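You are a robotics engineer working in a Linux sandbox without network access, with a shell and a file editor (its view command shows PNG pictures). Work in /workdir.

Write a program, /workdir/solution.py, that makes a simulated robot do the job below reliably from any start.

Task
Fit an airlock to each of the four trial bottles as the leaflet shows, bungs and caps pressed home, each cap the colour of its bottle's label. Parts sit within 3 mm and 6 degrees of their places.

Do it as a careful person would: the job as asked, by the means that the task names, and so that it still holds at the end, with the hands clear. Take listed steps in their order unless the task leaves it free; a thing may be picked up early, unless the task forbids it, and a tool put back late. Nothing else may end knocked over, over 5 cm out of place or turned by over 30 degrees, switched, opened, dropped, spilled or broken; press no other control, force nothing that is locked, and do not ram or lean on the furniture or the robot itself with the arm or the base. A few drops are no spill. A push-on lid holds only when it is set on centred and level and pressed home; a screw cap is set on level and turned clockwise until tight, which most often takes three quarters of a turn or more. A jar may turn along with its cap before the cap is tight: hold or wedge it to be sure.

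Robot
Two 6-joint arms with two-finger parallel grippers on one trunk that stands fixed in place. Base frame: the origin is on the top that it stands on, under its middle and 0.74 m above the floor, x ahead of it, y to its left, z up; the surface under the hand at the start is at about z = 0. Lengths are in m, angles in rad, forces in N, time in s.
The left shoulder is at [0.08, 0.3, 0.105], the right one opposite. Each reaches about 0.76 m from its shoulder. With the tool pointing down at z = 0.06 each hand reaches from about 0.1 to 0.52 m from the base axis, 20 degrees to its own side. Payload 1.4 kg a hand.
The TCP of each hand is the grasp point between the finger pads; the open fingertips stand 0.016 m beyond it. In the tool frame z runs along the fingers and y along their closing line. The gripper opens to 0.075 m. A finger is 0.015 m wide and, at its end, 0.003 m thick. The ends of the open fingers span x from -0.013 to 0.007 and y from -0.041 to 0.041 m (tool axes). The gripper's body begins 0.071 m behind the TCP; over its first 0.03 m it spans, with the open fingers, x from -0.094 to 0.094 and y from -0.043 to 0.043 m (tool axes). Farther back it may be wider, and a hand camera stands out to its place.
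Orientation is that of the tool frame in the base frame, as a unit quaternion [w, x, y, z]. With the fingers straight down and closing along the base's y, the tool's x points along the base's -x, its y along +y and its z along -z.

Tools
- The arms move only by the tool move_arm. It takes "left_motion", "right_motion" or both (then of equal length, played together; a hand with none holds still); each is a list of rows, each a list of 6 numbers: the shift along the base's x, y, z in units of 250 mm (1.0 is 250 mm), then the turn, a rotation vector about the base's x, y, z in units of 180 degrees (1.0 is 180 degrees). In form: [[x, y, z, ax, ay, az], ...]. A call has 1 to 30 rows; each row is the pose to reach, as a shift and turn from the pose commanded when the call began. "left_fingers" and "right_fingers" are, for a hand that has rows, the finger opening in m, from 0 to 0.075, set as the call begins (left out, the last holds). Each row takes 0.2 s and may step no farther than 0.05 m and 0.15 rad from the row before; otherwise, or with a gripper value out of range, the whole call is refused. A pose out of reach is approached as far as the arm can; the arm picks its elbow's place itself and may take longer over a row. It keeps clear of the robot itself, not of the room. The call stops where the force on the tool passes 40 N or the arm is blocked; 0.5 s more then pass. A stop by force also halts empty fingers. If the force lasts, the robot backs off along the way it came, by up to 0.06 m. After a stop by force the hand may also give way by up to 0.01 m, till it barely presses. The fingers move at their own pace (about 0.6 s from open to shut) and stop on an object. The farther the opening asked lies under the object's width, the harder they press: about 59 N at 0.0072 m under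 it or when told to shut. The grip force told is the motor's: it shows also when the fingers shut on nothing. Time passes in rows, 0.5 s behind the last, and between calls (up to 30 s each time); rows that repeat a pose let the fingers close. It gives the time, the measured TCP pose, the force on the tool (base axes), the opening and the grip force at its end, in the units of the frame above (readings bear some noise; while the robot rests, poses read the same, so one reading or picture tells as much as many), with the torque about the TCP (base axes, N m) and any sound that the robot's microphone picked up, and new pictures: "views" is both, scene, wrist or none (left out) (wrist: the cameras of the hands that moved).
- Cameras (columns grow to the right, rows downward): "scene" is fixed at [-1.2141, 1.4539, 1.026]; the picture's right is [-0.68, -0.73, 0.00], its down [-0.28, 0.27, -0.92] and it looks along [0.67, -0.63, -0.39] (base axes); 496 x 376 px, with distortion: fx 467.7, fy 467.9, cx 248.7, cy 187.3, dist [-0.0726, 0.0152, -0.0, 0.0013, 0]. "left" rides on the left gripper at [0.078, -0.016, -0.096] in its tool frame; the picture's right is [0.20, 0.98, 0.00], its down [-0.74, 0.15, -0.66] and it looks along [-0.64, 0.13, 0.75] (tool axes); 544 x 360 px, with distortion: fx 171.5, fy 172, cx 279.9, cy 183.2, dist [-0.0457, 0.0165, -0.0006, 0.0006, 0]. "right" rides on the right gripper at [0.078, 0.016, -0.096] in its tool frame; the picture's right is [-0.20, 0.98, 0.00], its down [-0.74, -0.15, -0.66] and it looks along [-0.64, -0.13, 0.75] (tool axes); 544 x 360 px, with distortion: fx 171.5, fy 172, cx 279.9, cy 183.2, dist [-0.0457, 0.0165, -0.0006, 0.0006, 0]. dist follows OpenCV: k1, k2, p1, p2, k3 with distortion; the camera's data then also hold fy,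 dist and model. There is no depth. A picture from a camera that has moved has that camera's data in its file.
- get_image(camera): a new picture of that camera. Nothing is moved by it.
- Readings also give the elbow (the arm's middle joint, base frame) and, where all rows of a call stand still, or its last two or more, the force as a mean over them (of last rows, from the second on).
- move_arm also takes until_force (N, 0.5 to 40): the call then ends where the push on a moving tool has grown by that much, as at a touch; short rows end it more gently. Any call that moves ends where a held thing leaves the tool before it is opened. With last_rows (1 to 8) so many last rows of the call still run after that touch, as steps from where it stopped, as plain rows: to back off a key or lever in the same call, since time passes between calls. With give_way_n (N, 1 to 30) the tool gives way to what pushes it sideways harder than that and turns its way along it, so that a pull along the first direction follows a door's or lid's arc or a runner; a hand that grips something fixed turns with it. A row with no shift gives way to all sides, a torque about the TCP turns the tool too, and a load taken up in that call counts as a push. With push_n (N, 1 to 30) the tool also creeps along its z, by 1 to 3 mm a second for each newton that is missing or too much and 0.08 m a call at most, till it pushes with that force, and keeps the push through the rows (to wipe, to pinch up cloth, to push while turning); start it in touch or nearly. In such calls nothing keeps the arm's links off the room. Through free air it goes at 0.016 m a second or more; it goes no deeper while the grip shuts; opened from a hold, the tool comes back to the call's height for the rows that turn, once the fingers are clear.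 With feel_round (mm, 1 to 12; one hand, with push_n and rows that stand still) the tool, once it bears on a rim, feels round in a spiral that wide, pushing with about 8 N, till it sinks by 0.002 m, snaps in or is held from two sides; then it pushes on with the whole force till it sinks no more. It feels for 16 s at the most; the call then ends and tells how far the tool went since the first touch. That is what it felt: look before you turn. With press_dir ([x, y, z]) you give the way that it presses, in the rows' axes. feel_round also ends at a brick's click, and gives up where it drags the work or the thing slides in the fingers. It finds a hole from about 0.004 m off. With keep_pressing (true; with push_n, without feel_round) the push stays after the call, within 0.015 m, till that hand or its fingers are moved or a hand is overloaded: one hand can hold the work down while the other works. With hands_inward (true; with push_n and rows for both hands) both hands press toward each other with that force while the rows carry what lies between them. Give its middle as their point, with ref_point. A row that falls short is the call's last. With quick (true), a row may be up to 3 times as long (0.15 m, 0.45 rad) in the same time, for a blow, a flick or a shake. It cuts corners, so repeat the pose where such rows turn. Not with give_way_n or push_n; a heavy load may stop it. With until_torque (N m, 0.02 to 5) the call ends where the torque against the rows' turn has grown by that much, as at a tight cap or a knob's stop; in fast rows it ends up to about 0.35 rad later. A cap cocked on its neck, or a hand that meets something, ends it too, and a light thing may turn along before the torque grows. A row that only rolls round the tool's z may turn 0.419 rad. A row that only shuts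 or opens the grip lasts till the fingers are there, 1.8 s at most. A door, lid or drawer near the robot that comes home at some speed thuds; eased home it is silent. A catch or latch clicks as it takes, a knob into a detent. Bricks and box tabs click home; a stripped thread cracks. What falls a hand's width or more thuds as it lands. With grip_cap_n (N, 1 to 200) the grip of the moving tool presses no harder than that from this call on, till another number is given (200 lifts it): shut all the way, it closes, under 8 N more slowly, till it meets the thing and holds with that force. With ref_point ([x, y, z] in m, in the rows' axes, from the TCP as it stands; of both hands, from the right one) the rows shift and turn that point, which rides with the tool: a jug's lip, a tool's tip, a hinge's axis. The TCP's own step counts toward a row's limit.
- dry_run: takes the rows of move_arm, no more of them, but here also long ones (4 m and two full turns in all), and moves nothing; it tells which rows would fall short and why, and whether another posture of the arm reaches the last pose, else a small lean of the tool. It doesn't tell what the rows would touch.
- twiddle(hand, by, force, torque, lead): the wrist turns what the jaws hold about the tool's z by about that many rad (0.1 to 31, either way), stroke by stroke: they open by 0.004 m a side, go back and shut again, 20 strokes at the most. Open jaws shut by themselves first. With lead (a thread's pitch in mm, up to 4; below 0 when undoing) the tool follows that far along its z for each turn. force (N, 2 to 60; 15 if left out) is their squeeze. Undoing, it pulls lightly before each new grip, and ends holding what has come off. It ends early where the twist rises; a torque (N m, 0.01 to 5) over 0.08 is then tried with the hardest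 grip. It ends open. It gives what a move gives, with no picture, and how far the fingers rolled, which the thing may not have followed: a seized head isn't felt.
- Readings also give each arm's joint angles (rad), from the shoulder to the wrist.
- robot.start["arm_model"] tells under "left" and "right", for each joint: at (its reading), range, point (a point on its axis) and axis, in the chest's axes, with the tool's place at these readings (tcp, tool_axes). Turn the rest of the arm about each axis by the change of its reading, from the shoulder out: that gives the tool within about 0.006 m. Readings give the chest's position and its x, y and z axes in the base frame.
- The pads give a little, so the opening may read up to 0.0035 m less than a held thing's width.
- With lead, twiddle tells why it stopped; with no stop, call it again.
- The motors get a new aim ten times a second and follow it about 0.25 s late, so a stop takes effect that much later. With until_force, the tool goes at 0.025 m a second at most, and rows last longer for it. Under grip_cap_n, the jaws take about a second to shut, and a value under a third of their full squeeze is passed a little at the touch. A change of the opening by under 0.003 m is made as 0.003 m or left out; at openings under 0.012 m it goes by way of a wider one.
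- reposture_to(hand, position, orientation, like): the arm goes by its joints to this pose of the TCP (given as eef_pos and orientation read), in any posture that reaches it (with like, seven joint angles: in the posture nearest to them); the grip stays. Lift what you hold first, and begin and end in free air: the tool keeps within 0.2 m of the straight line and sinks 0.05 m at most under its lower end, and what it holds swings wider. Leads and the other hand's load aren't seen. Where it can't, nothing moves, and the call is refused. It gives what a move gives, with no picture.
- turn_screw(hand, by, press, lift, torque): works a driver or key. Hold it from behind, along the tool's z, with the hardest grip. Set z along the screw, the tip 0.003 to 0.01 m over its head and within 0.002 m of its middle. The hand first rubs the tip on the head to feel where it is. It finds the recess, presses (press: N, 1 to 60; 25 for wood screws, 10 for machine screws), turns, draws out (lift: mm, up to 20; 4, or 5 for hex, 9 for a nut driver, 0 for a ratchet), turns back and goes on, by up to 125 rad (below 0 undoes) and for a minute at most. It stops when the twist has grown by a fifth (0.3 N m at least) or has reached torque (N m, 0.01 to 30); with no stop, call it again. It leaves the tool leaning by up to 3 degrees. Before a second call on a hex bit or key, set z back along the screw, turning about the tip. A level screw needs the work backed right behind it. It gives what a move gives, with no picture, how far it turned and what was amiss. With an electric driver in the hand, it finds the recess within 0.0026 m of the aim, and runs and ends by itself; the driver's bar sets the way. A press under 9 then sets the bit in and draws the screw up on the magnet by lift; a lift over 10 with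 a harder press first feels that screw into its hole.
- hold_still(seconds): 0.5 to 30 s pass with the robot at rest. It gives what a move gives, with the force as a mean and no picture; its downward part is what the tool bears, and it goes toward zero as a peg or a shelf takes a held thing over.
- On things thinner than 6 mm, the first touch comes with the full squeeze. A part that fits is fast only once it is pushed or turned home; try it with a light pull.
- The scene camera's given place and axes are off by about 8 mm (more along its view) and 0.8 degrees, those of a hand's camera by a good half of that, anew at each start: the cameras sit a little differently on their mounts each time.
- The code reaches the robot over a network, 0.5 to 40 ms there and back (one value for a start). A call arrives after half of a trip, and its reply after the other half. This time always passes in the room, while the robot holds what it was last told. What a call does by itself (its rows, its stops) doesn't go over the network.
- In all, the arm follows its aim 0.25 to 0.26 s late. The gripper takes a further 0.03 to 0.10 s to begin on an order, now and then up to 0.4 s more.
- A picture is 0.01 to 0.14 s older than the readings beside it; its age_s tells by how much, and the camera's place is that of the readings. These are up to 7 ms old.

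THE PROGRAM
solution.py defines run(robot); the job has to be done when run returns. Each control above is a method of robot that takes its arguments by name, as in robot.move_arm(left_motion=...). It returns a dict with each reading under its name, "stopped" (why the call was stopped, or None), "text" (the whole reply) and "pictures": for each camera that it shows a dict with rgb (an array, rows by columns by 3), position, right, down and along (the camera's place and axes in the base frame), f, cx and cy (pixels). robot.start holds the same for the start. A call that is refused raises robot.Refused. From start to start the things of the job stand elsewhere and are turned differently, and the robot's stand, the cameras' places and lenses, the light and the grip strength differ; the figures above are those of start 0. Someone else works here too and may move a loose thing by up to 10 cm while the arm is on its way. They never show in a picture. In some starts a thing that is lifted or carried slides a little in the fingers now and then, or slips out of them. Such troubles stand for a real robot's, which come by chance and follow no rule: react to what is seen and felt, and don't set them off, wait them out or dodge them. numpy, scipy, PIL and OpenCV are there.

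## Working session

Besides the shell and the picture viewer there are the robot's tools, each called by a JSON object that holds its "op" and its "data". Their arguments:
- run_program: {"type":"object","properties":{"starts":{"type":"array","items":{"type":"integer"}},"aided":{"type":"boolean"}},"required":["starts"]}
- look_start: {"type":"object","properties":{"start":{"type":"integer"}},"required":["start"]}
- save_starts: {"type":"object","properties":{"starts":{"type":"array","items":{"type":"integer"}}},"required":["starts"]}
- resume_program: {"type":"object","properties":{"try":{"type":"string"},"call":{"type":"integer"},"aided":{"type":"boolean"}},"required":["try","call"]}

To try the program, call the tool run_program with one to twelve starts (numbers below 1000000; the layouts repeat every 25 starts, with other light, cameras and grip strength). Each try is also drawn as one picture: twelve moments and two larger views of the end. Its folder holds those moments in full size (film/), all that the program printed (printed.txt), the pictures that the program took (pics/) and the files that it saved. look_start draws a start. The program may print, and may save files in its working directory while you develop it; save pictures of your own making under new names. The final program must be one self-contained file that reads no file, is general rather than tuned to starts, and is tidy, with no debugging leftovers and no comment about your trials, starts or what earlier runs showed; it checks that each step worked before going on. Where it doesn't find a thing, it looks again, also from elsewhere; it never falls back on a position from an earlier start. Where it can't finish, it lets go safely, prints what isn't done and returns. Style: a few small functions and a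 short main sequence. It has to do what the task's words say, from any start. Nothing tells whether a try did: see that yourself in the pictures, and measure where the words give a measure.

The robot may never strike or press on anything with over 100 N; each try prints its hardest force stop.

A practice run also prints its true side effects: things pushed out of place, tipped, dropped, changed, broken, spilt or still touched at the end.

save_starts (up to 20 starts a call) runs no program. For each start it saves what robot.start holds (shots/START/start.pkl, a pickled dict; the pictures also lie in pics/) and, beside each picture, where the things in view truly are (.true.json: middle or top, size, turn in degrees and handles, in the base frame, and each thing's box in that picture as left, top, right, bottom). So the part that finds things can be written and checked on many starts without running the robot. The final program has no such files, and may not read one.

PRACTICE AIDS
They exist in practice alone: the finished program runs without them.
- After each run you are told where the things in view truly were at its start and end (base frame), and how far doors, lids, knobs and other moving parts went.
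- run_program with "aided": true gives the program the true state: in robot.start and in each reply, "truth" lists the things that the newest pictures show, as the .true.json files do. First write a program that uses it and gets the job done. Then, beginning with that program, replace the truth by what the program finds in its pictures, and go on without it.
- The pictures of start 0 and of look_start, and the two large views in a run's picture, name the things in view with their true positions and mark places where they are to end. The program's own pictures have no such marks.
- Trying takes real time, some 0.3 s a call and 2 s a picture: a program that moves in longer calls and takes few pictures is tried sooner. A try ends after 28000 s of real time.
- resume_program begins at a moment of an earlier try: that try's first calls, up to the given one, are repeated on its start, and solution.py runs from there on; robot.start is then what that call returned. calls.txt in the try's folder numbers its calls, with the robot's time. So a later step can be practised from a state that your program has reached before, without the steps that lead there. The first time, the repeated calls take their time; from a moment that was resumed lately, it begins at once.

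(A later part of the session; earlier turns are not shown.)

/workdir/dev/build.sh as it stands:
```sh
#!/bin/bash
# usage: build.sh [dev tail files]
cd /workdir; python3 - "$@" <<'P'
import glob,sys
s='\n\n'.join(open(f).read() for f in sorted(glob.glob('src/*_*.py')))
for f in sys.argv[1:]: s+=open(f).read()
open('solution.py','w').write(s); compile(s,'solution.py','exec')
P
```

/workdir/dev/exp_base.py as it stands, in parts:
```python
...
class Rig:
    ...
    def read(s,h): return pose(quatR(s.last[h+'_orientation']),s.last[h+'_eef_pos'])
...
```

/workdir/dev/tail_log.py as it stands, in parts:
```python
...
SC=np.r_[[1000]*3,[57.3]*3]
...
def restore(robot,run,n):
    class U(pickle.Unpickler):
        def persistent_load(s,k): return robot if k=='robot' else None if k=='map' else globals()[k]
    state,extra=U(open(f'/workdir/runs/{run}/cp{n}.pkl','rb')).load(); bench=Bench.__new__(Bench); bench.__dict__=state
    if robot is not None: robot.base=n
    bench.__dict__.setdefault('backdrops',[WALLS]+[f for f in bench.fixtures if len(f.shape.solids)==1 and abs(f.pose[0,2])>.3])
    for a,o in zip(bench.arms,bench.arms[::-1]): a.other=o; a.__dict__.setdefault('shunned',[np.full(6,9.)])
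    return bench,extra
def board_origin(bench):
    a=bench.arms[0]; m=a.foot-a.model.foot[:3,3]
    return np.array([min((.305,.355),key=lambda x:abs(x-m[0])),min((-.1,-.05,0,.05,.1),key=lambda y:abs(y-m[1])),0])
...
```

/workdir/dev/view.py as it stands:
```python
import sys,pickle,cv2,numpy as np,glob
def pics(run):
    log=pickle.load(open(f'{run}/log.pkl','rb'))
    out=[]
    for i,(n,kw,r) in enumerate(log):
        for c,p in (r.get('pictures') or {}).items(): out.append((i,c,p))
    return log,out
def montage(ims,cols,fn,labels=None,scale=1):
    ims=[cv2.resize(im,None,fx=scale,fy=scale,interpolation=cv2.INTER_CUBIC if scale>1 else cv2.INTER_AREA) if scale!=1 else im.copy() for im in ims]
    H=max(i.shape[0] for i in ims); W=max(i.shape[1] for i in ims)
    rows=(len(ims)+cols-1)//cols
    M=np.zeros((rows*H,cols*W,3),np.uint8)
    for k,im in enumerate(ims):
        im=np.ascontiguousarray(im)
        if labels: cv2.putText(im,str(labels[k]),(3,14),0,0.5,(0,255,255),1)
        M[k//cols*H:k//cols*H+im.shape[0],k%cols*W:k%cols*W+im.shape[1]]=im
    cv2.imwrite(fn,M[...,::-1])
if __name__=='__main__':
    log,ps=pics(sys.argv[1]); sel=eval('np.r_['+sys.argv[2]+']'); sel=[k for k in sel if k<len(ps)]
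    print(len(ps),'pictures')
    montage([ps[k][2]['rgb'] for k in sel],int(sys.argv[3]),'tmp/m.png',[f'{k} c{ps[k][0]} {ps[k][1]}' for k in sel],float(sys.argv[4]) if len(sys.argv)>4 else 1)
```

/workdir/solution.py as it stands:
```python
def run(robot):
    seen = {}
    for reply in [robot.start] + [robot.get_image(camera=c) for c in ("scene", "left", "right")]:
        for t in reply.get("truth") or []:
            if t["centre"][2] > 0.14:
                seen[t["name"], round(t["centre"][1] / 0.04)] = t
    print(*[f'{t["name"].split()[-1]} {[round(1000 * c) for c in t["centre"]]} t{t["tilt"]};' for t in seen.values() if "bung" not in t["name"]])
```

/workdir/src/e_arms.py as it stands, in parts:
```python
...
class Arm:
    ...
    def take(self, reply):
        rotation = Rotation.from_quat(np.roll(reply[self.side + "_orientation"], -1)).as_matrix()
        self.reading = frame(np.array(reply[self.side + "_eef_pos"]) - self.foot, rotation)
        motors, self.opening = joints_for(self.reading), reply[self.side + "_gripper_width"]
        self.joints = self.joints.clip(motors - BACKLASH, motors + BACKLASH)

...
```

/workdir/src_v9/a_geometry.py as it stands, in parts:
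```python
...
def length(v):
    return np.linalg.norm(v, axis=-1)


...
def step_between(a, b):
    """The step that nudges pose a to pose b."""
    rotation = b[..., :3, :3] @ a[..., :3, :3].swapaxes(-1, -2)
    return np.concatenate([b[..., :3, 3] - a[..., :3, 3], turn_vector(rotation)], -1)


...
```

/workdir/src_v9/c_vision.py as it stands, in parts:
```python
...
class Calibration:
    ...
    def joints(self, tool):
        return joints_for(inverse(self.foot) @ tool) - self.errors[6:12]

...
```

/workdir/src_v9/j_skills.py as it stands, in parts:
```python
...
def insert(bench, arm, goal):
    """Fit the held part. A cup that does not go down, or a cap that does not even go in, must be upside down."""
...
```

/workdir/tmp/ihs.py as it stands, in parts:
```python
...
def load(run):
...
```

{"op": "resume_program", "data": {"try": "039_start405", "call": 512, "aided": true}}

```text
start 405: the program ran to its end; ended at 1002 s after 3 calls; force stops 0; side effects: air cap3 is still touched; picture: runs/043_start405/film.png
truly, at the start (base frame, m): airlock body middle [0.242, 0.317, 0.026], turned -70.0 degrees; inner cup middle [0.218, -0.206, 0.028], turned 117.0 degrees; airlock body middle [0.335, 0.317, 0.026], turned -100.0 degrees; inner cup middle [0.392, -0.414, 0.028], turned 98.0 degrees; airlock body middle [0.465, 0.175, 0.056], turned -90.0 degrees; inner cup middle [0.454, -0.317, 0.028], turned 108.0 degrees; airlock body middle [0.36, 0.207, 0.037], turned -25.0 degrees; inner cup middle [0.286, -0.35, 0.028], turned -15.0 degrees; bored bung middle [0.544, 0.324, 0.015], turned -84.0 degrees; red airlock cap middle [0.377, -0.281, 0.017], turned 135.0 degrees; bored bung middle [0.282, 0.213, 0.025], turned 2.0 degrees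; yellow airlock cap middle [0.452, -0.441, 0.013], turned -34.0 degrees; bored bung middle [0.46, 0.323, 0.025], turned 108.0 degrees; green airlock cap middle [0.247, -0.41, 0.017], turned -168.0 degrees; bored bung middle [0.341, 0.236, 0.025], turned 147.0 degrees; blue airlock cap middle [0.464, -0.375, 0.017], turned 13.0 degrees
truly, at the end (base frame, m): airlock body middle [0.295, 0.07, 0.181], turned 110.0 degrees; inner cup middle [0.295, 0.07, 0.197], turned 165.0 degrees; airlock body middle [0.295, -0.09, 0.181], turned 79.0 degrees; inner cup middle [0.295, -0.089, 0.197], turned -82.0 degrees; airlock body middle [0.295, -0.17, 0.181], turned -55.0 degrees; inner cup middle [0.295, -0.168, 0.197], turned -112.0 degrees; airlock body middle [0.295, -0.01, 0.181], turned -171.0 degrees; inner cup middle [0.295, -0.01, 0.197], turned 27.0 degrees; bored bung middle [0.295, 0.07, 0.146], turned -64.0 degrees; red airlock cap middle [0.377, -0.281, 0.017], turned 135.0 degrees; bored bung middle [0.295, -0.17, 0.146], turned 19.0 degrees; yellow airlock cap middle [0.452, -0.441, 0.013], turned -34.0 degrees; bored bung middle [0.295, -0.09, 0.146], turned 39.0 degrees; green airlock cap middle [0.247, -0.41, 0.017], turned -168.0 degrees; bored bung middle [0.295, -0.01, 0.146], turned 170.0 degrees; blue airlock cap middle [0.295, -0.17, 0.224], turned -40.0 degrees
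body [295, 70, 181] t0; cup [295, 70, 197] t0; body [295, -90, 181] t0; cup [295, -89, 197] t0; body [295, -170, 181] t0; cup [295, -168, 197] t0; body [295, -10, 181] t0; cup [295, -10, 197] t0; cap [295, -170, 224] t0;
```

```bash
cd /workdir && cat tmp/capmove.py; cat dev/trace.py; cat dev/tail_log.py; sed -n 1,60p src/d_parts.py
```

```text
import sys,re; sys.path.insert(0,'dev')
from lib import *
exec(open('dev/tail_log.py').read())
np.set_printoptions(precision=0)
ok=[];fin=[]
for run in sorted(r for p in sys.argv[1].split(',') for r in glob.glob(f'runs/{p}*')):
    name=os.path.basename(run); T=open(run+'/trace.txt').read().splitlines()
    F=[(int(l.split()[0][1:]),i) for i,l in enumerate(T) if 'FIT' in l]
    if len(F)<16 or name=='037_start320': continue
    log=pickle.load(open(run+'/log.pkl','rb')); B,_=restore(None,name,F[0][0]); o=board_origin(B)
    def cup(k,upto):
        for n in range(upto,0,-1):
            for t in log[n][2].get('truth') or []:
                p=np.array(t['centre'])-o
                if t['name'].endswith('cup') and .19<p[2]<.2 and length(p[:2]-NECKS[k,:2])<.012: return (p-NECKS[k])[:2]*1000,n
    for j in range(4):
        k=3-j; a,na=cup(k,F[11][0]); b,nb=cup(k,len(log)-1); seg=T[F[11+j][1]:F[12+j][1]]
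        fails=sum('slide False' in l for l in seg); rg=sum('REGRIP' in l for l in seg); fin.append(length(b))
        if fails or rg or length(a-b)>1.5: print(name,k,a,b,'fails',fails,'regrip',rg,'c',F[12+j][0],'' if nb>F[12+j][0]-5 else 'unseen')
        else: ok.append(b-a)
print(len(ok),np.round(np.std(ok,0),2).tolist(),np.unique(np.round(fin,1),return_counts=True)[1],np.unique(np.round(fin,1)).tolist())


# ---- dev tracing (not part of the final program)
import traceback
def wrap(name,after=None,before=None,owner=None):
    f=getattr(owner,name) if owner else globals()[name]
    def g(*a,**k):
        if before: before(*a,**k)
        r=f(*a,**k)
        if after: after(r,*a,**k)
        return r
    setattr(owner,name,g) if owner else globals().__setitem__(name,g)
LOG=[]; G={}
def note(*a):
    r=G['robot']; LOG.append(f"c{r.n} t{r.last['time']:.0f} "+' '.join(map(str,a)))
def tn(part): return true_near(G['bench'],part) or ''
wrap('__init__',lambda r,b,robot:G.update(bench=b),owner=Bench)
wrap('__init__',lambda r,t,what,*a:note('TROUBLE',what),owner=Trouble)
wrap('plan',lambda m,b,parts,goal:note('plan',m.arm.side,m.part.colour,m.part.place*1000,f'tilt {np.degrees(np.arccos(m.part.axis[2].clip(-1,1))):.0f} pitch {np.degrees(np.arctan2(-m.grasp[2,0],-m.grasp[2,2])):.0f} merit {m.merit:.2f}','goal' if m.goal is goal else f'DETOUR {m.goal[:3,3]*1000}'))
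wrap('refine',lambda r,*a,**k:G.update(score=r))
wrap('look_closely',lambda r,b,p,v:note('  close',r,f"{G['score']:.2f}",tn(p)),lambda b,p,v:G.update(old=p.pose))
wrap('turn_closed_end_up',lambda r,p,*a:note('  end',f'{r:.2f}',p.place*1000,p.axis))
wrap('grab',lambda r,a,*_:note('  grab',f'w {a.opening*1000:.1f} g {gripf(a):.0f}'),owner=Arm)
wrap('viewpoint',lambda r,b,a,place,axis,d,sj,e:note('  view',a.side,f'{r[0]:.2f}',(a.model.camera(r[1])[:3,3]-place)*1000,f'dq {length(r[1]-a.joints):.1f}') if not a.load else 0,owner=Bench)
wrap('fit_grip',lambda r,*a:G.setdefault('fs',[]).append(r[0]))
def _fih(r,b,a,v):
    note('  hand',len(v),'%.2f/%.2f'%tuple(G['fs'][-2:]),(step_between(G['grip'],a.grip)*SC)[[0,1,2,4]],tn(a.load))
    G.setdefault('hands',[]).append(dict(n=G['robot'].n,kind=a.load.kind.name,colour=a.load.colour,tool=a.tool,old=G['grip'],new=a.grip,side=a.side,opening=a.opening,mount=a.model.mount,fitted=[(p.kind.name,p.pose) for p in b.fitted],cams=[a.side,a.other.side,a.other.side],views=[(x.pose,x.joints,x.table_colour) for x in v],truth=G['robot'].truth,origin=board_origin(b)))
wrap('find_in_hand',_fih,lambda b,a,v:G.update(grip=a.grip))
wrap('glide',lambda r,a,*_,**k:G.setdefault('gl',[]).append(a.load and (a.held()[0].place,force(a)[2])),owner=Arm)
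wrap('slide_in',lambda r,a,goal:note('  slide',r,*[f'{(p-goal[:3,3])*1000}/{f:.0f}' for p,f in G['gl'][:None if r else -1]]),lambda *a:G.update(gl=[]))
def _home(r,a,tool,point=None,tolerance=0):
    if tolerance==.0004:
        g=tool@a.grip; note('  home',(a.held()[0].place-g[:3,3])*1000,g[:3,3]*1000,tn(a.load))
        if INSIDE:
            v=[a.other.look(),a.look()][::-1]; b=G['bench']
            G.setdefault('inside',[]).append(dict(n=G['robot'].n,kind='cup',colour='cup',tool=a.tool,old=a.grip,new=a.grip,goal=g,side=a.side,opening=a.opening,mount=a.model.mount,fitted=[(p.kind.name,p.pose) for p in b.fitted],cams=[a.side,a.other.side],views=[(x.pose,x.joints,x.table_colour) for x in v],truth=G['robot'].truth,origin=board_origin(b)))
wrap('settle',_home,owner=Arm)
wrap('drop_in',lambda r,a,g:note('  drop',r,tn(a.load)))
INSIDE=False
wrap('lock_on',lambda r,v,m,s:note('  LOCK',step_between(G['vp'],v.pose)*SC) if v.pose is not G['vp'] else 0,lambda v,m,s:G.update(vp=v.pose))
wrap('match',lambda r,*a:G.update(match=r[0]))
wrap('confirm',lambda r,b,p:note('  confirm',f"{G['match']:.2f}"))
wrap('examine',lambda r,b,p,v:note('  EXAMINE',p.colour,f"{G['score']:.2f}",p.axis,tn(p)))
def _tc(b,body):
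    o=board_origin(b)
    for t in G['robot'].truth:
        c=np.array(t['centre'])-o-body.place*[1,1,0]
        if t['name'].endswith('cup') and length(c[:2])<.012: return c*1000
wrap('cup_in_mouth',lambda r,v,m:note('  mouth',r[0][:2]*1000,f'{r[1]:.2f}'))
wrap('cup_offset',lambda r,b,body:note('  OFFSET',None if r is None else r[:2]*1000,'true',_tc(b,body)))
wrap('astride',lambda r,b,body,way:note('  FLICK',r[0].side,f'{abs(r[1][:3,1]@way):.2f}'))
wrap('grip_anew',lambda r,*a:note('  REGRIP'))
wrap('press',lambda r,a,j,p,f:G.setdefault('pr',[]).append(f"{f:.0f}:{a.held()[0].place[2]*1000:.0f}/{force(a)[2]:.0f}"),owner=Arm)
wrap('press_home',lambda r,a,g:note('  press',r,a.heard,*G.pop('pr',[])))
wrap('find_missing',lambda r,b,v:note('  missing',len(v),[c for k,c in b.missing()]),owner=Bench)
def _fit(r,b,kind,colour,neck):
    note('FIT',colour,r)
    if CHECKPOINTS: checkpoint(b,G['labels'])
wrap('fit',_fit)
def _sv(r,b):
    G['labels']=r; note('labels',r)
    if CHECKPOINTS: checkpoint(b,r)
wrap('survey',_sv,owner=Bench)
CHECKPOINTS=True; RESUME=None; _print=print; print=lambda *a:0
_run=run
def run(robot):
    G['robot']=robot=Logged(robot); t0=time.process_time()
    try:
        if RESUME:
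            bench,labels=restore(robot,*RESUME); G.update(bench=bench,labels=labels); _fit0=fit; done=[len(bench.fitted)]
            def fit1(*a):
                done[0]-=1; return done[0]>=0 or _fit0(*a)
            bench.survey=lambda:labels
            globals().update(Bench=lambda r:bench,fit=fit1)
        _run(robot)
    except Exception: note(traceback.format_exc()[-900:]); _print(LOG[-1][-300:])
    finally:
        open('trace.txt','w').write('\n'.join(LOG)); pickle.dump(G.get('hands'),open('hands.pkl','wb')); pickle.dump(G.get('inside'),open('inside.pkl','wb')); robot.save()
        _print(f"calls {robot.n} time {robot.last['time']:.0f} cpu {time.process_time()-t0:.0f} fitted {len(G['bench'].fitted)}")


import pickle, time, os, glob
np.set_printoptions(precision=1,suppress=True,linewidth=190)
SC=np.r_[[1000]*3,[57.3]*3]
LIMIT=1600
class Logged:
    def __init__(s,robot):
        s.robot=robot; s.start=robot.start; s.Refused=robot.Refused; s.log=[('start',{},robot.start)]; s.last=robot.start; s.truth=robot.start.get('truth',[]); s.base=0
    def __getattr__(s,name):
        def call(**kw):
            if s.n>LIMIT: raise RuntimeError('call limit')
            r=getattr(s.robot,name)(**kw); s.log.append((name,kw,r))
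            if 'time' in r: s.last=r
            if r.get('truth'): s.truth=r['truth']
            return r
        return call
    @property
    def n(s): return s.base+len(s.log)-1
    def save(s): pickle.dump(s.log,open('log.pkl','wb'))
class _P(pickle.Pickler):
    def persistent_id(s,o):
        if isinstance(o,Logged): return 'robot'
        if isinstance(o,type) and globals().get(o.__name__) is o: return o.__name__
        if isinstance(o,Kind): return o.name.upper()
        if isinstance(o,Thing):
            for k in ('MAT','TABLE','BLOCK','RACK'):
                if o is globals()[k]: return k
        if isinstance(o,np.ndarray) and o.dtype==np.float32 and o.shape==(360,544): return 'map'
def checkpoint(bench,extra=None):
    robot=bench.arms[0].robot; state={k:v for k,v in bench.__dict__.items() if k!='survey'}
    _P(open(f'cp{robot.n}.pkl','wb')).dump((state,extra))
def restore(robot,run,n):
    class U(pickle.Unpickler):
        def persistent_load(s,k): return robot if k=='robot' else None if k=='map' else globals()[k]
    state,extra=U(open(f'/workdir/runs/{run}/cp{n}.pkl','rb')).load(); bench=Bench.__new__(Bench); bench.__dict__=state
    if robot is not None: robot.base=n
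    bench.__dict__.setdefault('backdrops',[WALLS]+[f for f in bench.fixtures if len(f.shape.solids)==1 and abs(f.pose[0,2])>.3])
    for a,o in zip(bench.arms,bench.arms[::-1]): a.other=o; a.__dict__.setdefault('shunned',[np.full(6,9.)])
    return bench,extra
def board_origin(bench):
    a=bench.arms[0]; m=a.foot-a.model.foot[:3,3]
    return np.array([min((.305,.355),key=lambda x:abs(x-m[0])),min((-.1,-.05,0,.05,.1),key=lambda y:abs(y-m[1])),0])
def true_near(bench,part):
    "error (mm) of the part's place against the newest truth, true tilt, own tilt"
    T=[t for t in bench.arms[0].robot.truth if t['name'].endswith(part.kind.name)]
    if not T: return None
    o=board_origin(bench); t=min(T,key=lambda t:length(np.array(t['centre'])-o-part.place))
    return f"err {(part.place+o-t['centre'])*1000} tilt {np.degrees(np.arccos(part.axis[2].clip(-1,1))):.1f}/{t['tilt']} true {(np.array(t['centre'])-o)*1000}"
def force(arm): r=arm.robot.last; return np.array(r[arm.side+'_wrist_force'])
def gripf(arm): return arm.robot.last[arm.side+'_gripper_force']
# ---------------------------------------------------------------------------- the parts


class Kind:
    """A kind of part, with z up as it is fitted and lengths in mm.

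    sections: bottom, top and their radii. grips: heights down to which the fingers reach, with the radii there;
    the low ones will do to move the part about, but not to fit it.
    seat: height of its middle over the neck as it is let go. entry: how far it goes in to get there.
    slack: how much of that may be left to pressing. hop: how far aside to try next if it does not go in.
    squeeze and push: the forces, in N, to hold it and to bring it home.
    """

    def __init__(self, name, sections, grips, low_grips, seat, entry, slack, hop, squeeze, push):
        sections = np.array(sections) / 1000
        self.grips, self.low = np.array(grips + low_grips) / 1000, slice(len(grips), None)
        self.seat, self.entry, self.slack, self.hop = np.array([seat, entry, slack, hop]) / 1000
        self.squeeze, self.push = squeeze, push
        self.name, self.shape = name, sum((cone(*s) for s in sections[1:]), cone(*sections[0]))
        rims = np.c_[sections[:, :2].ravel(), sections[:, 2:].ravel()]
        self.half_length, self.radius = rims.max(0)
        heights = np.linspace(-1, 1, int(self.half_length / 0.003) + 2) * (self.half_length - 0.002)
        radii = np.interp(heights, *rims.T)
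        self.weight_height, self.bulk_height = (np.average(heights, weights=radii ** power) for power in (1, 3))
        self.balls = np.c_[np.outer(heights, UP), radii]
        self.balls[:, 3] = np.minimum(radii, self.half_length - np.abs(heights) + 0.006)
        self.skin = np.array([[r * np.cos(t), r * np.sin(t), h] for h, r in [*rims, *zip(heights, radii)]
                              for t in np.linspace(0, 2 * np.pi, 20, endpoint=False)])
        self.outlines = np.array([self.outline_from(angle) for angle in np.radians(np.arange(5, 180, 10))])

    def bulk(self, poses):
        """The middle of the part's thick end, which is what stands out in a picture."""
        return poses[..., :3, 3] + self.bulk_height * poses[..., :3, 2]

    def outline_from(self, angle, count=48):
        """Evenly spread points and normals of the outline, for an eye that far from z toward x."""
        eye, thing = 0.25 * np.array([np.sin(angle), 0, np.cos(angle)]), Thing(self.shape, np.eye(4))
        points, _, outward = thing.contour(eye)
        outer = ~Scene([thing]).hides(eye, eye + 2 * (points + 0.0015 * outward - eye))
        points, outward = points[outer], outward[outer]
        rays, chosen = unit(points - eye), [0]
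        while len(chosen) < count:
            chosen.append(np.argmin((rays @ rays[chosen].T).max(1)))
        return points[chosen], outward[chosen]


BUNG = Kind("bung", [(-15.5, 0, 11.2, 14), (0, 15.5, 16.3, 16.3)],
            grips=[(6, 16.3)], low_grips=[(-8, 16.3)], seat=0, entry=15.5, slack=7, hop=3, squeeze=20, push=25)
BODY = Kind("body", [(-46, -20, 4, 4), (-20, -15, 7, 7), (-15, -5, 7, 17), (-5, 46, 17, 17)],
            grips=[(2, 17), (18, 17), (35, 17)], low_grips=[(-40, 4)],
            seat=35.3, entry=26, slack=22, hop=3, squeeze=30, push=10)
CUP = Kind("cup", [(-19, 19, 11, 11)],
           grips=[(12, 11)], low_grips=[(0, 11), (-12, 11)], seat=71, entry=31, slack=4, hop=3, squeeze=12, push=0)
CAP = Kind("cap", [(-7.5, 7.5, 20.3, 20.3)],
           grips=[(-5, 20.3)], low_grips=[], seat=78, entry=11, slack=7, hop=1.7, squeeze=28, push=25)
MOUTH_HEIGHT = NECKS[0, 2] + BODY.seat + BODY.half_length    # of a fitted body
CUP_DEPTH = 0.011                                           # of a fitted cup's top under that mouth
CAP_COLOURS = ("red", "yellow", "green", "blue")
ALL_PARTS = [(BUNG, "bung"), (BODY, "body"), (CUP, "cup")] * 4 + [(CAP, colour) for colour in CAP_COLOURS]
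```

```bash
cd /workdir && dev/build.sh && export PYTHONPATH=dev:$PYTHONPATH && cat dev/lib.py | head -60; cat tmp/bt.py; time python3 tmp/capmove.py 036,037,038
```

```text
import sys,pickle,glob,time,os
sys.path.insert(0,'/workdir/dev')
from view import pics,montage
for _f in sorted(glob.glob('/workdir/src/[a-y]_*.py')): exec(compile(open(_f).read(),_f,'exec'))
np.set_printoptions(precision=2,suppress=True,linewidth=190)
SC=np.r_[[1000]*3,[57.3]*3]
def read_pose(r,h): return frame(np.array(r[h+'_eef_pos'])-[.06,.3 if h=='left' else -.3,0],Rotation.from_quat(np.roll(r[h+'_orientation'],-1)).as_matrix())
def cam_of(p,h): return frame(p['position']-[.06,.3 if h=='left' else -.3,0],Rotation.from_matrix(np.array([p['right'],p['down'],p['along']]).T).as_matrix())
def draw(view,things,scene,sc=2,col=(0,255,0)):
    im=cv2.resize(view.image.clip(0,255).astype(np.uint8),None,fx=sc,fy=sc,interpolation=cv2.INTER_CUBIC)
    for t in things:
        for u in outline(view,t,scene)[1]:
            x,y=((u+.5)*sc-.5).round().astype(int); im[y,x]=col
            im[y:y+1+(sc>2),x:x+2]=col
    return im
class Replay:
    "Arms and calibrated survey views from a logged run"
    def __init__(s,run,n=11):
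        s.name=run; s.log=pickle.load(open(run+'/log.pkl','rb')); s.start=s.log[0][2]; s.Refused=KeyError
        s.arms={h:Arm(s,h) for h in('left','right')}; s.views={h:[] for h in s.arms}; s.truth={}
        for i,(name,kw,r) in enumerate(s.log):
            if 'time' in r and 'left_eef_pos' in r:
                for a in s.arms.values(): a.take(r)
            if all(len(v)>=n for v in s.views.values()): break
            for t in r.get('truth',[]): s.truth[tuple(t['centre'])]=t
            if name=='get_image' and kw['camera']!='scene':
                s.r=r; s.views[kw['camera']].append(s.arms[kw['camera']].look())
        s.at=i
    def get_image(s,camera): return s.r
    def calibrate(s):
        for h,a in s.arms.items():
            a.model.find_board(s.views[h]); a.model.fit(s.views[h],LANDMARKS[:3],Scene(FURNITURE),[28,22,16,12],False); a.model.fit(s.views[h],LANDMARKS,Scene(FURNITURE),[9,6,4,3,2,2])
        return s
def true_parts(R):
    "truth in the board frame: kind, colour, centre, tilt, yaw"
    lay=int(R.name.split('start')[-1])%25; T=dict(R.truth)
    for f in glob.glob(f'/workdir/shots/{lay}/pics/*.true.json'):
        import json; j=json.load(open(f)); j=j if isinstance(j,list) else j.get('things',j)
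        for t in j: T.setdefault(tuple(t['centre']),t)
    a=R.arms['left']; m=a.foot-a.model.foot[:3,3]; mat=np.array([min((.305,.355),key=lambda x:abs(x-m[0])),min((-.1,-.05,0,.05,.1),key=lambda y:abs(y-m[1])),0])
    for t in T.values():
        if t['name']=='black work board': mat=np.array([*t['centre'][:2],0])
    out=[]
    for t in T.values():
        k=t['name'].split()[-1]; c=np.array(t['centre'])-mat
        if k in('bung','body','cup','cap') and not any(o[0]==k and length(o[2]-c)<.005 for o in out): out.append((k,t['name'].split()[0] if k=='cap' else k,c,t['tilt'],t['yaw']))
    return out
def prepared(run):
    R=Replay(run).calibrate(); S=Scene(FURNITURE)
    for h in R.views:
        c=table_colour(R.views[h],S)
        for v in R.views[h]: v.table_colour=c
    R.all=R.views['left']+R.views['right']; return R
def jacobian(q):
    T=tool_at(q); return np.array([step_between(T,tool_at(q+1e-5*e))/1e-5 for e in np.eye(6)]).T
def chain(*parts):
    out=[]
    for run,n in parts:
        log=pickle.load(open(f'runs/{run}/log.pkl','rb')); out+=log[(1 if out else 0):(n+1 if n else None)]
    return out
import sys; sys.path.insert(0,'dev')
from lib import *
exec(open('dev/tail_log.py').read())
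run,a,b,kind=sys.argv[1],int(sys.argv[2]),int(sys.argv[3]),sys.argv[4]
log=pickle.load(open(f'runs/{run}/log.pkl','rb')); cps=sorted(int(f.split('cp')[-1][:-4]) for f in glob.glob(f'runs/{run}/cp*')); B,_=restore(None,run,cps[0]); o=board_origin(B)
side=sys.argv[5] if len(sys.argv)>5 else 'left'; arm=[x for x in B.arms if x.side==side][0]
for n in range(a,b+1):
    nm,kw,r=log[n]
    if 'left_eef_pos' not in r: continue
    arm.take(r); P=arm.tool[:3,3]
    T=sorted((t for t in r.get('truth') or [] if t['name'].endswith(kind)),key=lambda t:length(np.array(t['centre'])-o-P))[:1]
    print(n,nm[:4],kw.get(side+'_fingers',''),'tcp',P*1000,'w %.1f'%(arm.opening*1000),'F',np.round(r[side+'_wrist_force']),*[f"| {(np.array(t['centre'])-o)*1000} t{t['tilt']} y{t['yaw']}" for t in T],r.get('heard') or '',(r.get('stopped') or '')[:40])
036_start120 2 [ 1. -0.] [ 1. -0.] fails 8 regrip 0 c 685 
036_start121 2 [0. 0.] [2. 0.] fails 3 regrip 0 c 599 
037_start307 0 [ 0. -1.] [ 0. -2.] fails 5 regrip 0 c 647 
037_start311 2 [0. 0.] [0. 0.] fails 1 regrip 0 c 534 
037_start313 2 [0. 0.] [0. 0.] fails 1 regrip 0 c 517 
037_start314 1 [-1. -1.] [ 0. -0.] fails 1 regrip 0 c 654 
037_start314 0 [0. 0.] [-2. -3.] fails 0 regrip 0 c 694 
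038_start301 1 [ 1. -0.] [ 0. -3.] fails 1 regrip 0 c 586 
038_start306 0 [0. 0.] [-1.  1.] fails 1 regrip 0 c 666 
038_start308 3 [ 0. -0.] [ 0. -0.] fails 1 regrip 0 c 515 
038_start312 1 [1. 1.] [1. 1.] fails 1 regrip 0 c 523 
129 [0.44, 0.44] [47 56 28  4  2  1  2] [0.0, 1.0, 1.4, 2.0, 2.2, 3.0, 3.6]
real	0m5.726s
user	0m3.954s
sys	0m1.501s
```

```bash
cd /workdir && export PYTHONPATH=dev:$PYTHONPATH && cat > tmp/cappress.py <<'E'
import sys,re; sys.path.insert(0,'dev')
from lib import *
exec(open('dev/tail_log.py').read())
np.set_printoptions(precision=1)
rows=[]
for run in sorted(r for p in sys.argv[1].split(',') for r in glob.glob(f'runs/{p}*')):
    name=os.path.basename(run); T=open(run+'/trace.txt').read().splitlines()
    F=[(int(l.split()[0][1:]),i) for i,l in enumerate(T) if 'FIT' in l]
    if len(F)<16 or name=='037_start320': continue
    log=pickle.load(open(run+'/log.pkl','rb')); B,_=restore(None,name,F[11][0]); o=board_origin(B)
    for j in range(4):
        k=3-j; seg=T[F[11+j][1]:F[12+j][1]]
        s=[int(l.split()[0][1:]) for l in seg if 'slide True' in l]; p=[int(l.split()[0][1:]) for l in seg if ' press ' in l]
        if not s or not p: continue
        side=[l.split()[3] for l in seg if ' plan ' in l][-1]; arm=[a for a in B.arms if a.side==side][0]; out=[]
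        for n in range(s[-1]-2,p[-1]+3):
            nm,kw,r=log[n]
            if 'left_eef_pos' not in r: continue
            arm.take(r); d={}
            for t in r.get('truth') or []:
                c=np.array(t['centre'])-o-NECKS[k]*[1,1,0]
                if length(c[:2])<.012 and c[2]>.14: d[t['name'].split()[-1]]=np.r_[c*1000,t['tilt']]
            out.append(dict(n=n,tool=arm.tool,joints=arm.joints.copy(),F=np.array(r[side+'_wrist_force']),heard=r.get('heard'),fingers=kw.get(side+'_fingers'),**d))
        rows.append(dict(name=name,k=k,side=side,out=out,fails=sum('slide False' in l for l in seg)))
pickle.dump(rows,open('tmp/cappress.pkl','wb')); print(len(rows))
E
python3 tmp/cappress.py 036,037,038 && cat > tmp/cp2.py <<'E'
import pickle,numpy as np,sys
sys.path.insert(0,'dev')
from lib import *
np.set_printoptions(precision=1)
rows=pickle.load(open('tmp/cappress.pkl','rb'))
def show(r):
    print(r['name'],r['k'],r['side'],'fails',r['fails'],'z-axis',r['out'][0]['tool'][:3,2].round(2).tolist())
    T0=r['out'][2]['tool']
    for o in r['out']:
        print('  ',o['n'],step_between(T0,o['tool'])*SC,'F',o['F'].round(),*[f"{k} {o[k].round().astype(int)}" for k in('cap','body','cup') if k in o],o['heard'] or '',o['fingers'] or '')
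for r in rows:
    c=[o['cup'][:2] for o in r['out'] if 'cup' in o]
    if c and length(c[-1]-c[0])>1.5: show(r)
show(rows[50]); show(rows[77])
E
python3 tmp/cp2.py
```

```text
140
037_start314 0 right fails 0 z-axis [0.42, 0.69, -0.58]
   686 [ 0.1 -1.  11.7 -0.2  0.1 -0.4] F [-0.  2.  1.] cap [ -2  -3 238   5] body [  0   0 181   0] cup [  0   0 197   0]  
   687 [ 0.4 -0.3  0.1 -0.   0.  -0.3] F [ 0. -1.  1.] cap [ -2  -2 226   6] body [ -1  -1 181   2] cup [ -1  -2 197   2]  
   688 [0. 0. 0. 0. 0. 0.] F [1. 1. 2.] cap [ -2  -2 226   6] body [ -1  -1 181   2] cup [ -1  -2 197   2]  
   689 [-2.  -2.2 -6.  -1.   0.7  0.3] F [ 1.  1. 11.] cap [ -2  -3 225   4] body [ -1  -1 181   2] cup [ -3  -4 197   2]  
   690 [-1.8 -1.9 -8.7 -1.4  0.9  0.3] F [-0.  0. 16.] cap [ -2  -2 224   2] body [ -1  -1 181   2] cup [ -3  -4 197   2] snap 
   691 [-1.   0.9 -2.4  0.5  0.3  0.2] F [ 1. -0. -0.] cap [ -2  -2 224   2] body [ -1  -1 181   2] cup [ -3  -4 197   2]  
   692 [-0.9  0.9 -2.4  0.5  0.3  0.2] F [-0.  1. -0.] cap [  0   0 224   0] body [  0   0 181   0] cup [ -2  -3 197   0]  0.05260000000000001
   693 [-1.3 -0.7 14.   0.5  0.2  0.2] F [-2. -1. -1.] cap [  0   0 224   0] body [  0   0 181   0] cup [ -2  -3 197   0]  
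037_start303 1 right fails 0 z-axis [0.24, 0.64, -0.73]
   545 [-0.3 -1.1 14.1 -0.4  0.2 -0.2] F [0. 2. 1.] cap [ -1  -1 239   1] body [  0   0 181   0] cup [  1  -1 197   0]  
   546 [-0.1  0.1  0.1 -0.   0.1 -0.1] F [1. 0. 1.] cap [  0  -1 225   1] body [  0   0 181   0] cup [  1  -1 197   0]  
   547 [0. 0. 0. 0. 0. 0.] F [1. 2. 2.] cap [  0  -1 225   1] body [  0   0 181   0] cup [  1  -1 197   0]  
   548 [-0.6 -1.7 -3.9 -0.8  0.4 -0.3] F [-0.  0. 12.] cap [  0  -1 224   1] body [  0   0 181   0] cup [  1  -1 197   0]  
   549 [-0.6 -2.1 -6.2 -1.1  0.5 -0.3] F [ 0.  0. 16.] cap [  0   0 224   0] body [  0   0 181   0] cup [  1  -1 197   0] snap 
   550 [ 0.2  0.4 -1.2  0.1 -0.  -0.3] F [ 1.  2. -0.] cap [  0   0 224   0] body [  0   0 181   0] cup [  1  -1 197   0]  
   551 [-0.6 -1.  -2.1 -0.4  0.2 -0.1] F [ 0.  0. -1.] cap [  0   0 224   0] body [  0   0 181   0] cup [  1  -1 197   0]  0.05260000000000001
   552 [-1.8 -2.3 16.  -0.2  0.1 -0. ] F [-1. -2. -1.] cap [  0   0 224   0] body [  0   0 181   0] cup [  1  -1 197   0]  
037_start316 2 right fails 0 z-axis [0.36, 0.45, -0.82]
   545 [-0.1 -0.7 13.  -0.4  0.   0.3] F [0. 1. 1.] cap [  1   0 238   2] body [  0   0 181   0] cup [  1   0 197   0]  
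   546 [ 0.3 -0.2  0.  -0.2 -0.2  0.4] F [1. 1. 0.] cap [  1   0 225   2] body [  0   0 181   1] cup [  1   0 197   1]  
   547 [0. 0. 0. 0. 0. 0.] F [0. 1. 1.] cap [  1   1 225   2] body [  0   0 181   0] cup [  1   0 197   0]  
   548 [-0.5 -1.3 -2.5 -0.5  0.1 -0.1] F [ 1.  2. 12.] cap [  0   0 225   1] body [  0   0 181   0] cup [  1   0 197   0]  
   549 [-1.6 -2.2 -4.7 -1.2  0.3 -0.1] F [-0. -0. 16.] cap [  1   0 224   1] body [  0   0 181   0] cup [  1   0 197   0] snap 
   550 [-1.3  0.4 -1.7  0.2  0.1 -0.1] F [ 0.  0. -1.] cap [  1   0 224   0] body [  0   0 181   0] cup [  1   0 197   0]  
   551 [-1.5  0.  -1.3  0.2  0.1 -0.1] F [-1. -0.  0.] cap [  0   0 224   0] body [  0   0 181   0] cup [  1   0 197   0]  0.05260000000000001
   552 [-2.6 -0.9 14.7  0.4 -0.1 -0.1] F [-2. -1. -1.] cap [  0   0 224   0] body [  0   0 181   0] cup [  1   0 197   0]  
```

```bash
cd /workdir && ls runs/039_start405/pics | tail -24 | tr '\n' ' '; cat tmp/show.py; cat dev/view.py | head -40
```

```text
556_right.json 556_right.png 572_right.json 572_right.png 583_left.json 583_left.png 584_right.json 584_right.png 598_right.json 598_right.png 610_left.json 610_left.png 611_right.json 611_right.png 621_left.json 621_left.png 622_right.json 622_right.png 637_right.json 637_right.png 649_left.json 649_left.png 650_right.json 650_right.png import sys; sys.path.insert(0,'dev')
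from view import *
ims=[];lab=[]
for a in sys.argv[3:]:
    run,ns=a.split(':'); log=pickle.load(open(glob.glob('runs/'+run.replace('_','_start'))[0]+'/log.pkl','rb'))
    for n in map(int,ns.split(',')):
        while log[n][0]!='get_image': n-=1
        ims.append(log[n][2]['pictures'][log[n][1]['camera']]['rgb']); lab.append(f'{run} c{n} {log[n][1]["camera"]}')
montage(ims,int(sys.argv[1]),'tmp/m.png',lab,float(sys.argv[2]))
import sys,pickle,cv2,numpy as np,glob
def pics(run):
    log=pickle.load(open(f'{run}/log.pkl','rb'))
    out=[]
    for i,(n,kw,r) in enumerate(log):
        for c,p in (r.get('pictures') or {}).items(): out.append((i,c,p))
    return log,out
def montage(ims,cols,fn,labels=None,scale=1):
    ims=[cv2.resize(im,None,fx=scale,fy=scale,interpolation=cv2.INTER_CUBIC if scale>1 else cv2.INTER_AREA) if scale!=1 else im.copy() for im in ims]
    H=max(i.shape[0] for i in ims); W=max(i.shape[1] for i in ims)
    rows=(len(ims)+cols-1)//cols
    M=np.zeros((rows*H,cols*W,3),np.uint8)
    for k,im in enumerate(ims):
        im=np.ascontiguousarray(im)
        if labels: cv2.putText(im,str(labels[k]),(3,14),0,0.5,(0,255,255),1)
        M[k//cols*H:k//cols*H+im.shape[0],k%cols*W:k%cols*W+im.shape[1]]=im
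    cv2.imwrite(fn,M[...,::-1])
if __name__=='__main__':
    log,ps=pics(sys.argv[1]); sel=eval('np.r_['+sys.argv[2]+']'); sel=[k for k in sel if k<len(ps)]
    print(len(ps),'pictures')
    montage([ps[k][2]['rgb'] for k in sel],int(sys.argv[3]),'tmp/m.png',[f'{k} c{ps[k][0]} {ps[k][1]}' for k in sel],float(sys.argv[4]) if len(sys.argv)>4 else 1)
```

```bash
cd /workdir && export PYTHONPATH=dev:$PYTHONPATH && ls runs/039_start405/pics | grep png | tail -20 | tr '\n' ' '; python3 - <<'E'
import cv2,glob
from view import montage
fs=sorted(glob.glob('runs/039_start405/pics/*left.png'))
fs=[f for f in fs if int(f.split('/')[-1][:3])>=500][:4]
montage([cv2.imread(f)[60:330,130:430,::-1] for f in fs],2,'tmp/m.png',[f.split('/')[-1] for f in fs],2.2)
E
```

```text
475_right.png 504_right.png 508_right.png 519_left.png 520_right.png 539_left.png 542_right.png 555_left.png 556_right.png 572_right.png 583_left.png 584_right.png 598_right.png 610_left.png 611_right.png 621_left.png 622_right.png 637_right.png 649_left.png 650_right.png 
```

View /workdir/tmp/m.png

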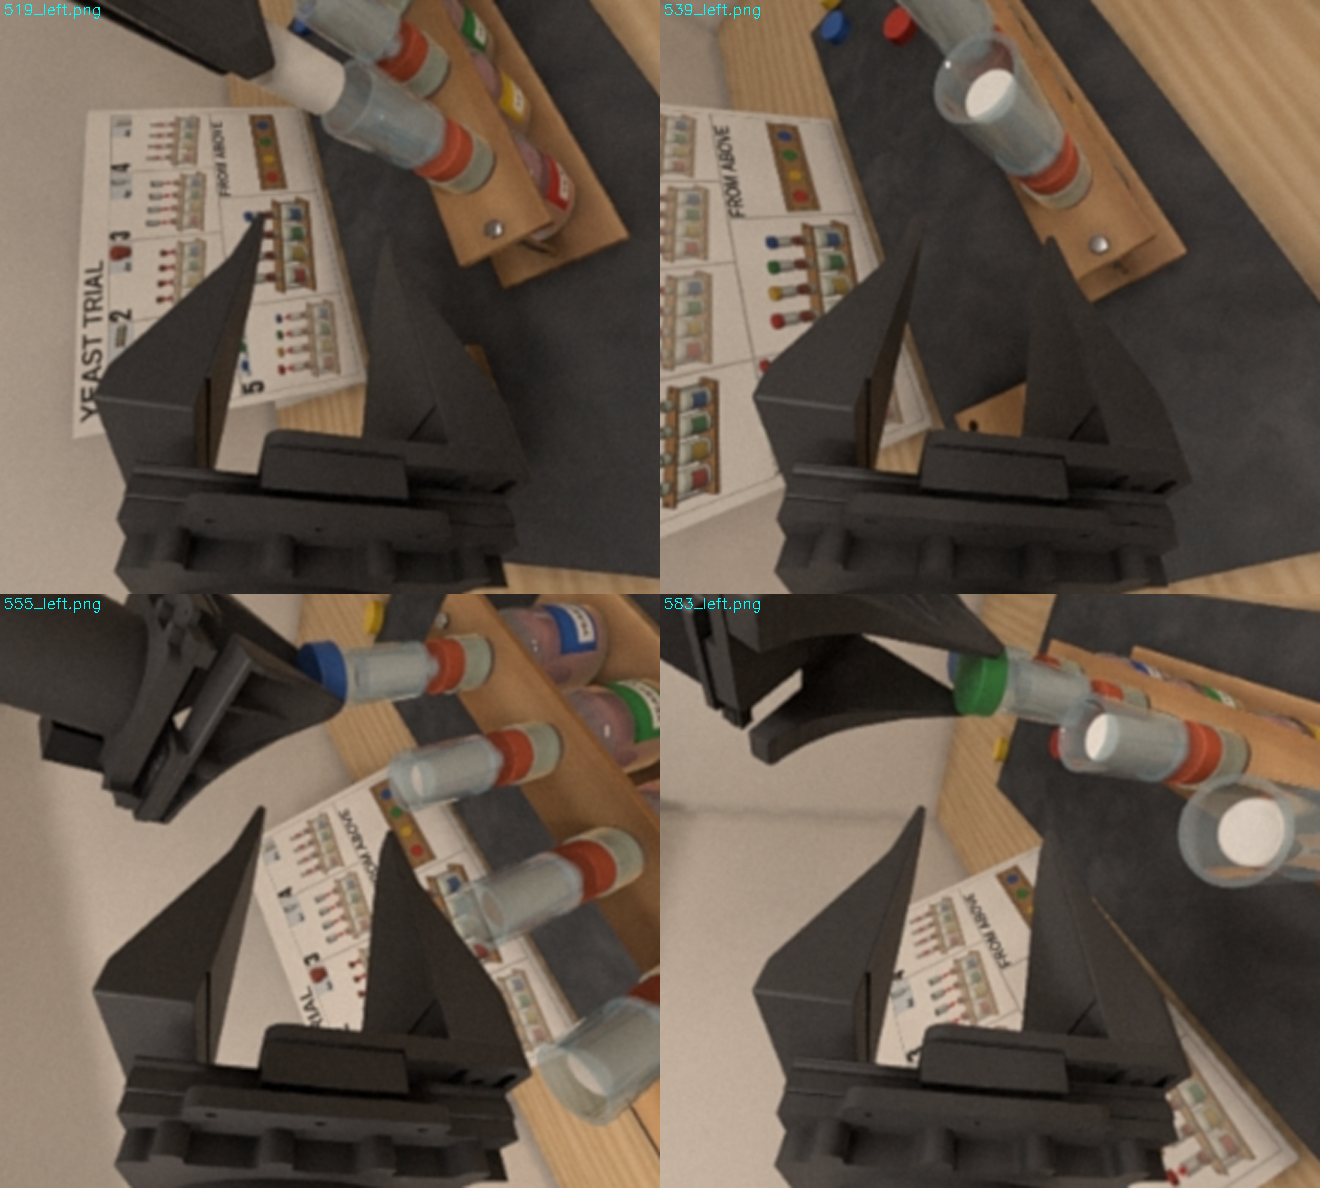

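```bash
cd /workdir && dev/build.sh dev/tail_log.py dev/trace.py; df -h /workdir | tail -1; du -sh runs
```

```text
/dev/vda        252G   21G   61G  26% /
17G	runs
```

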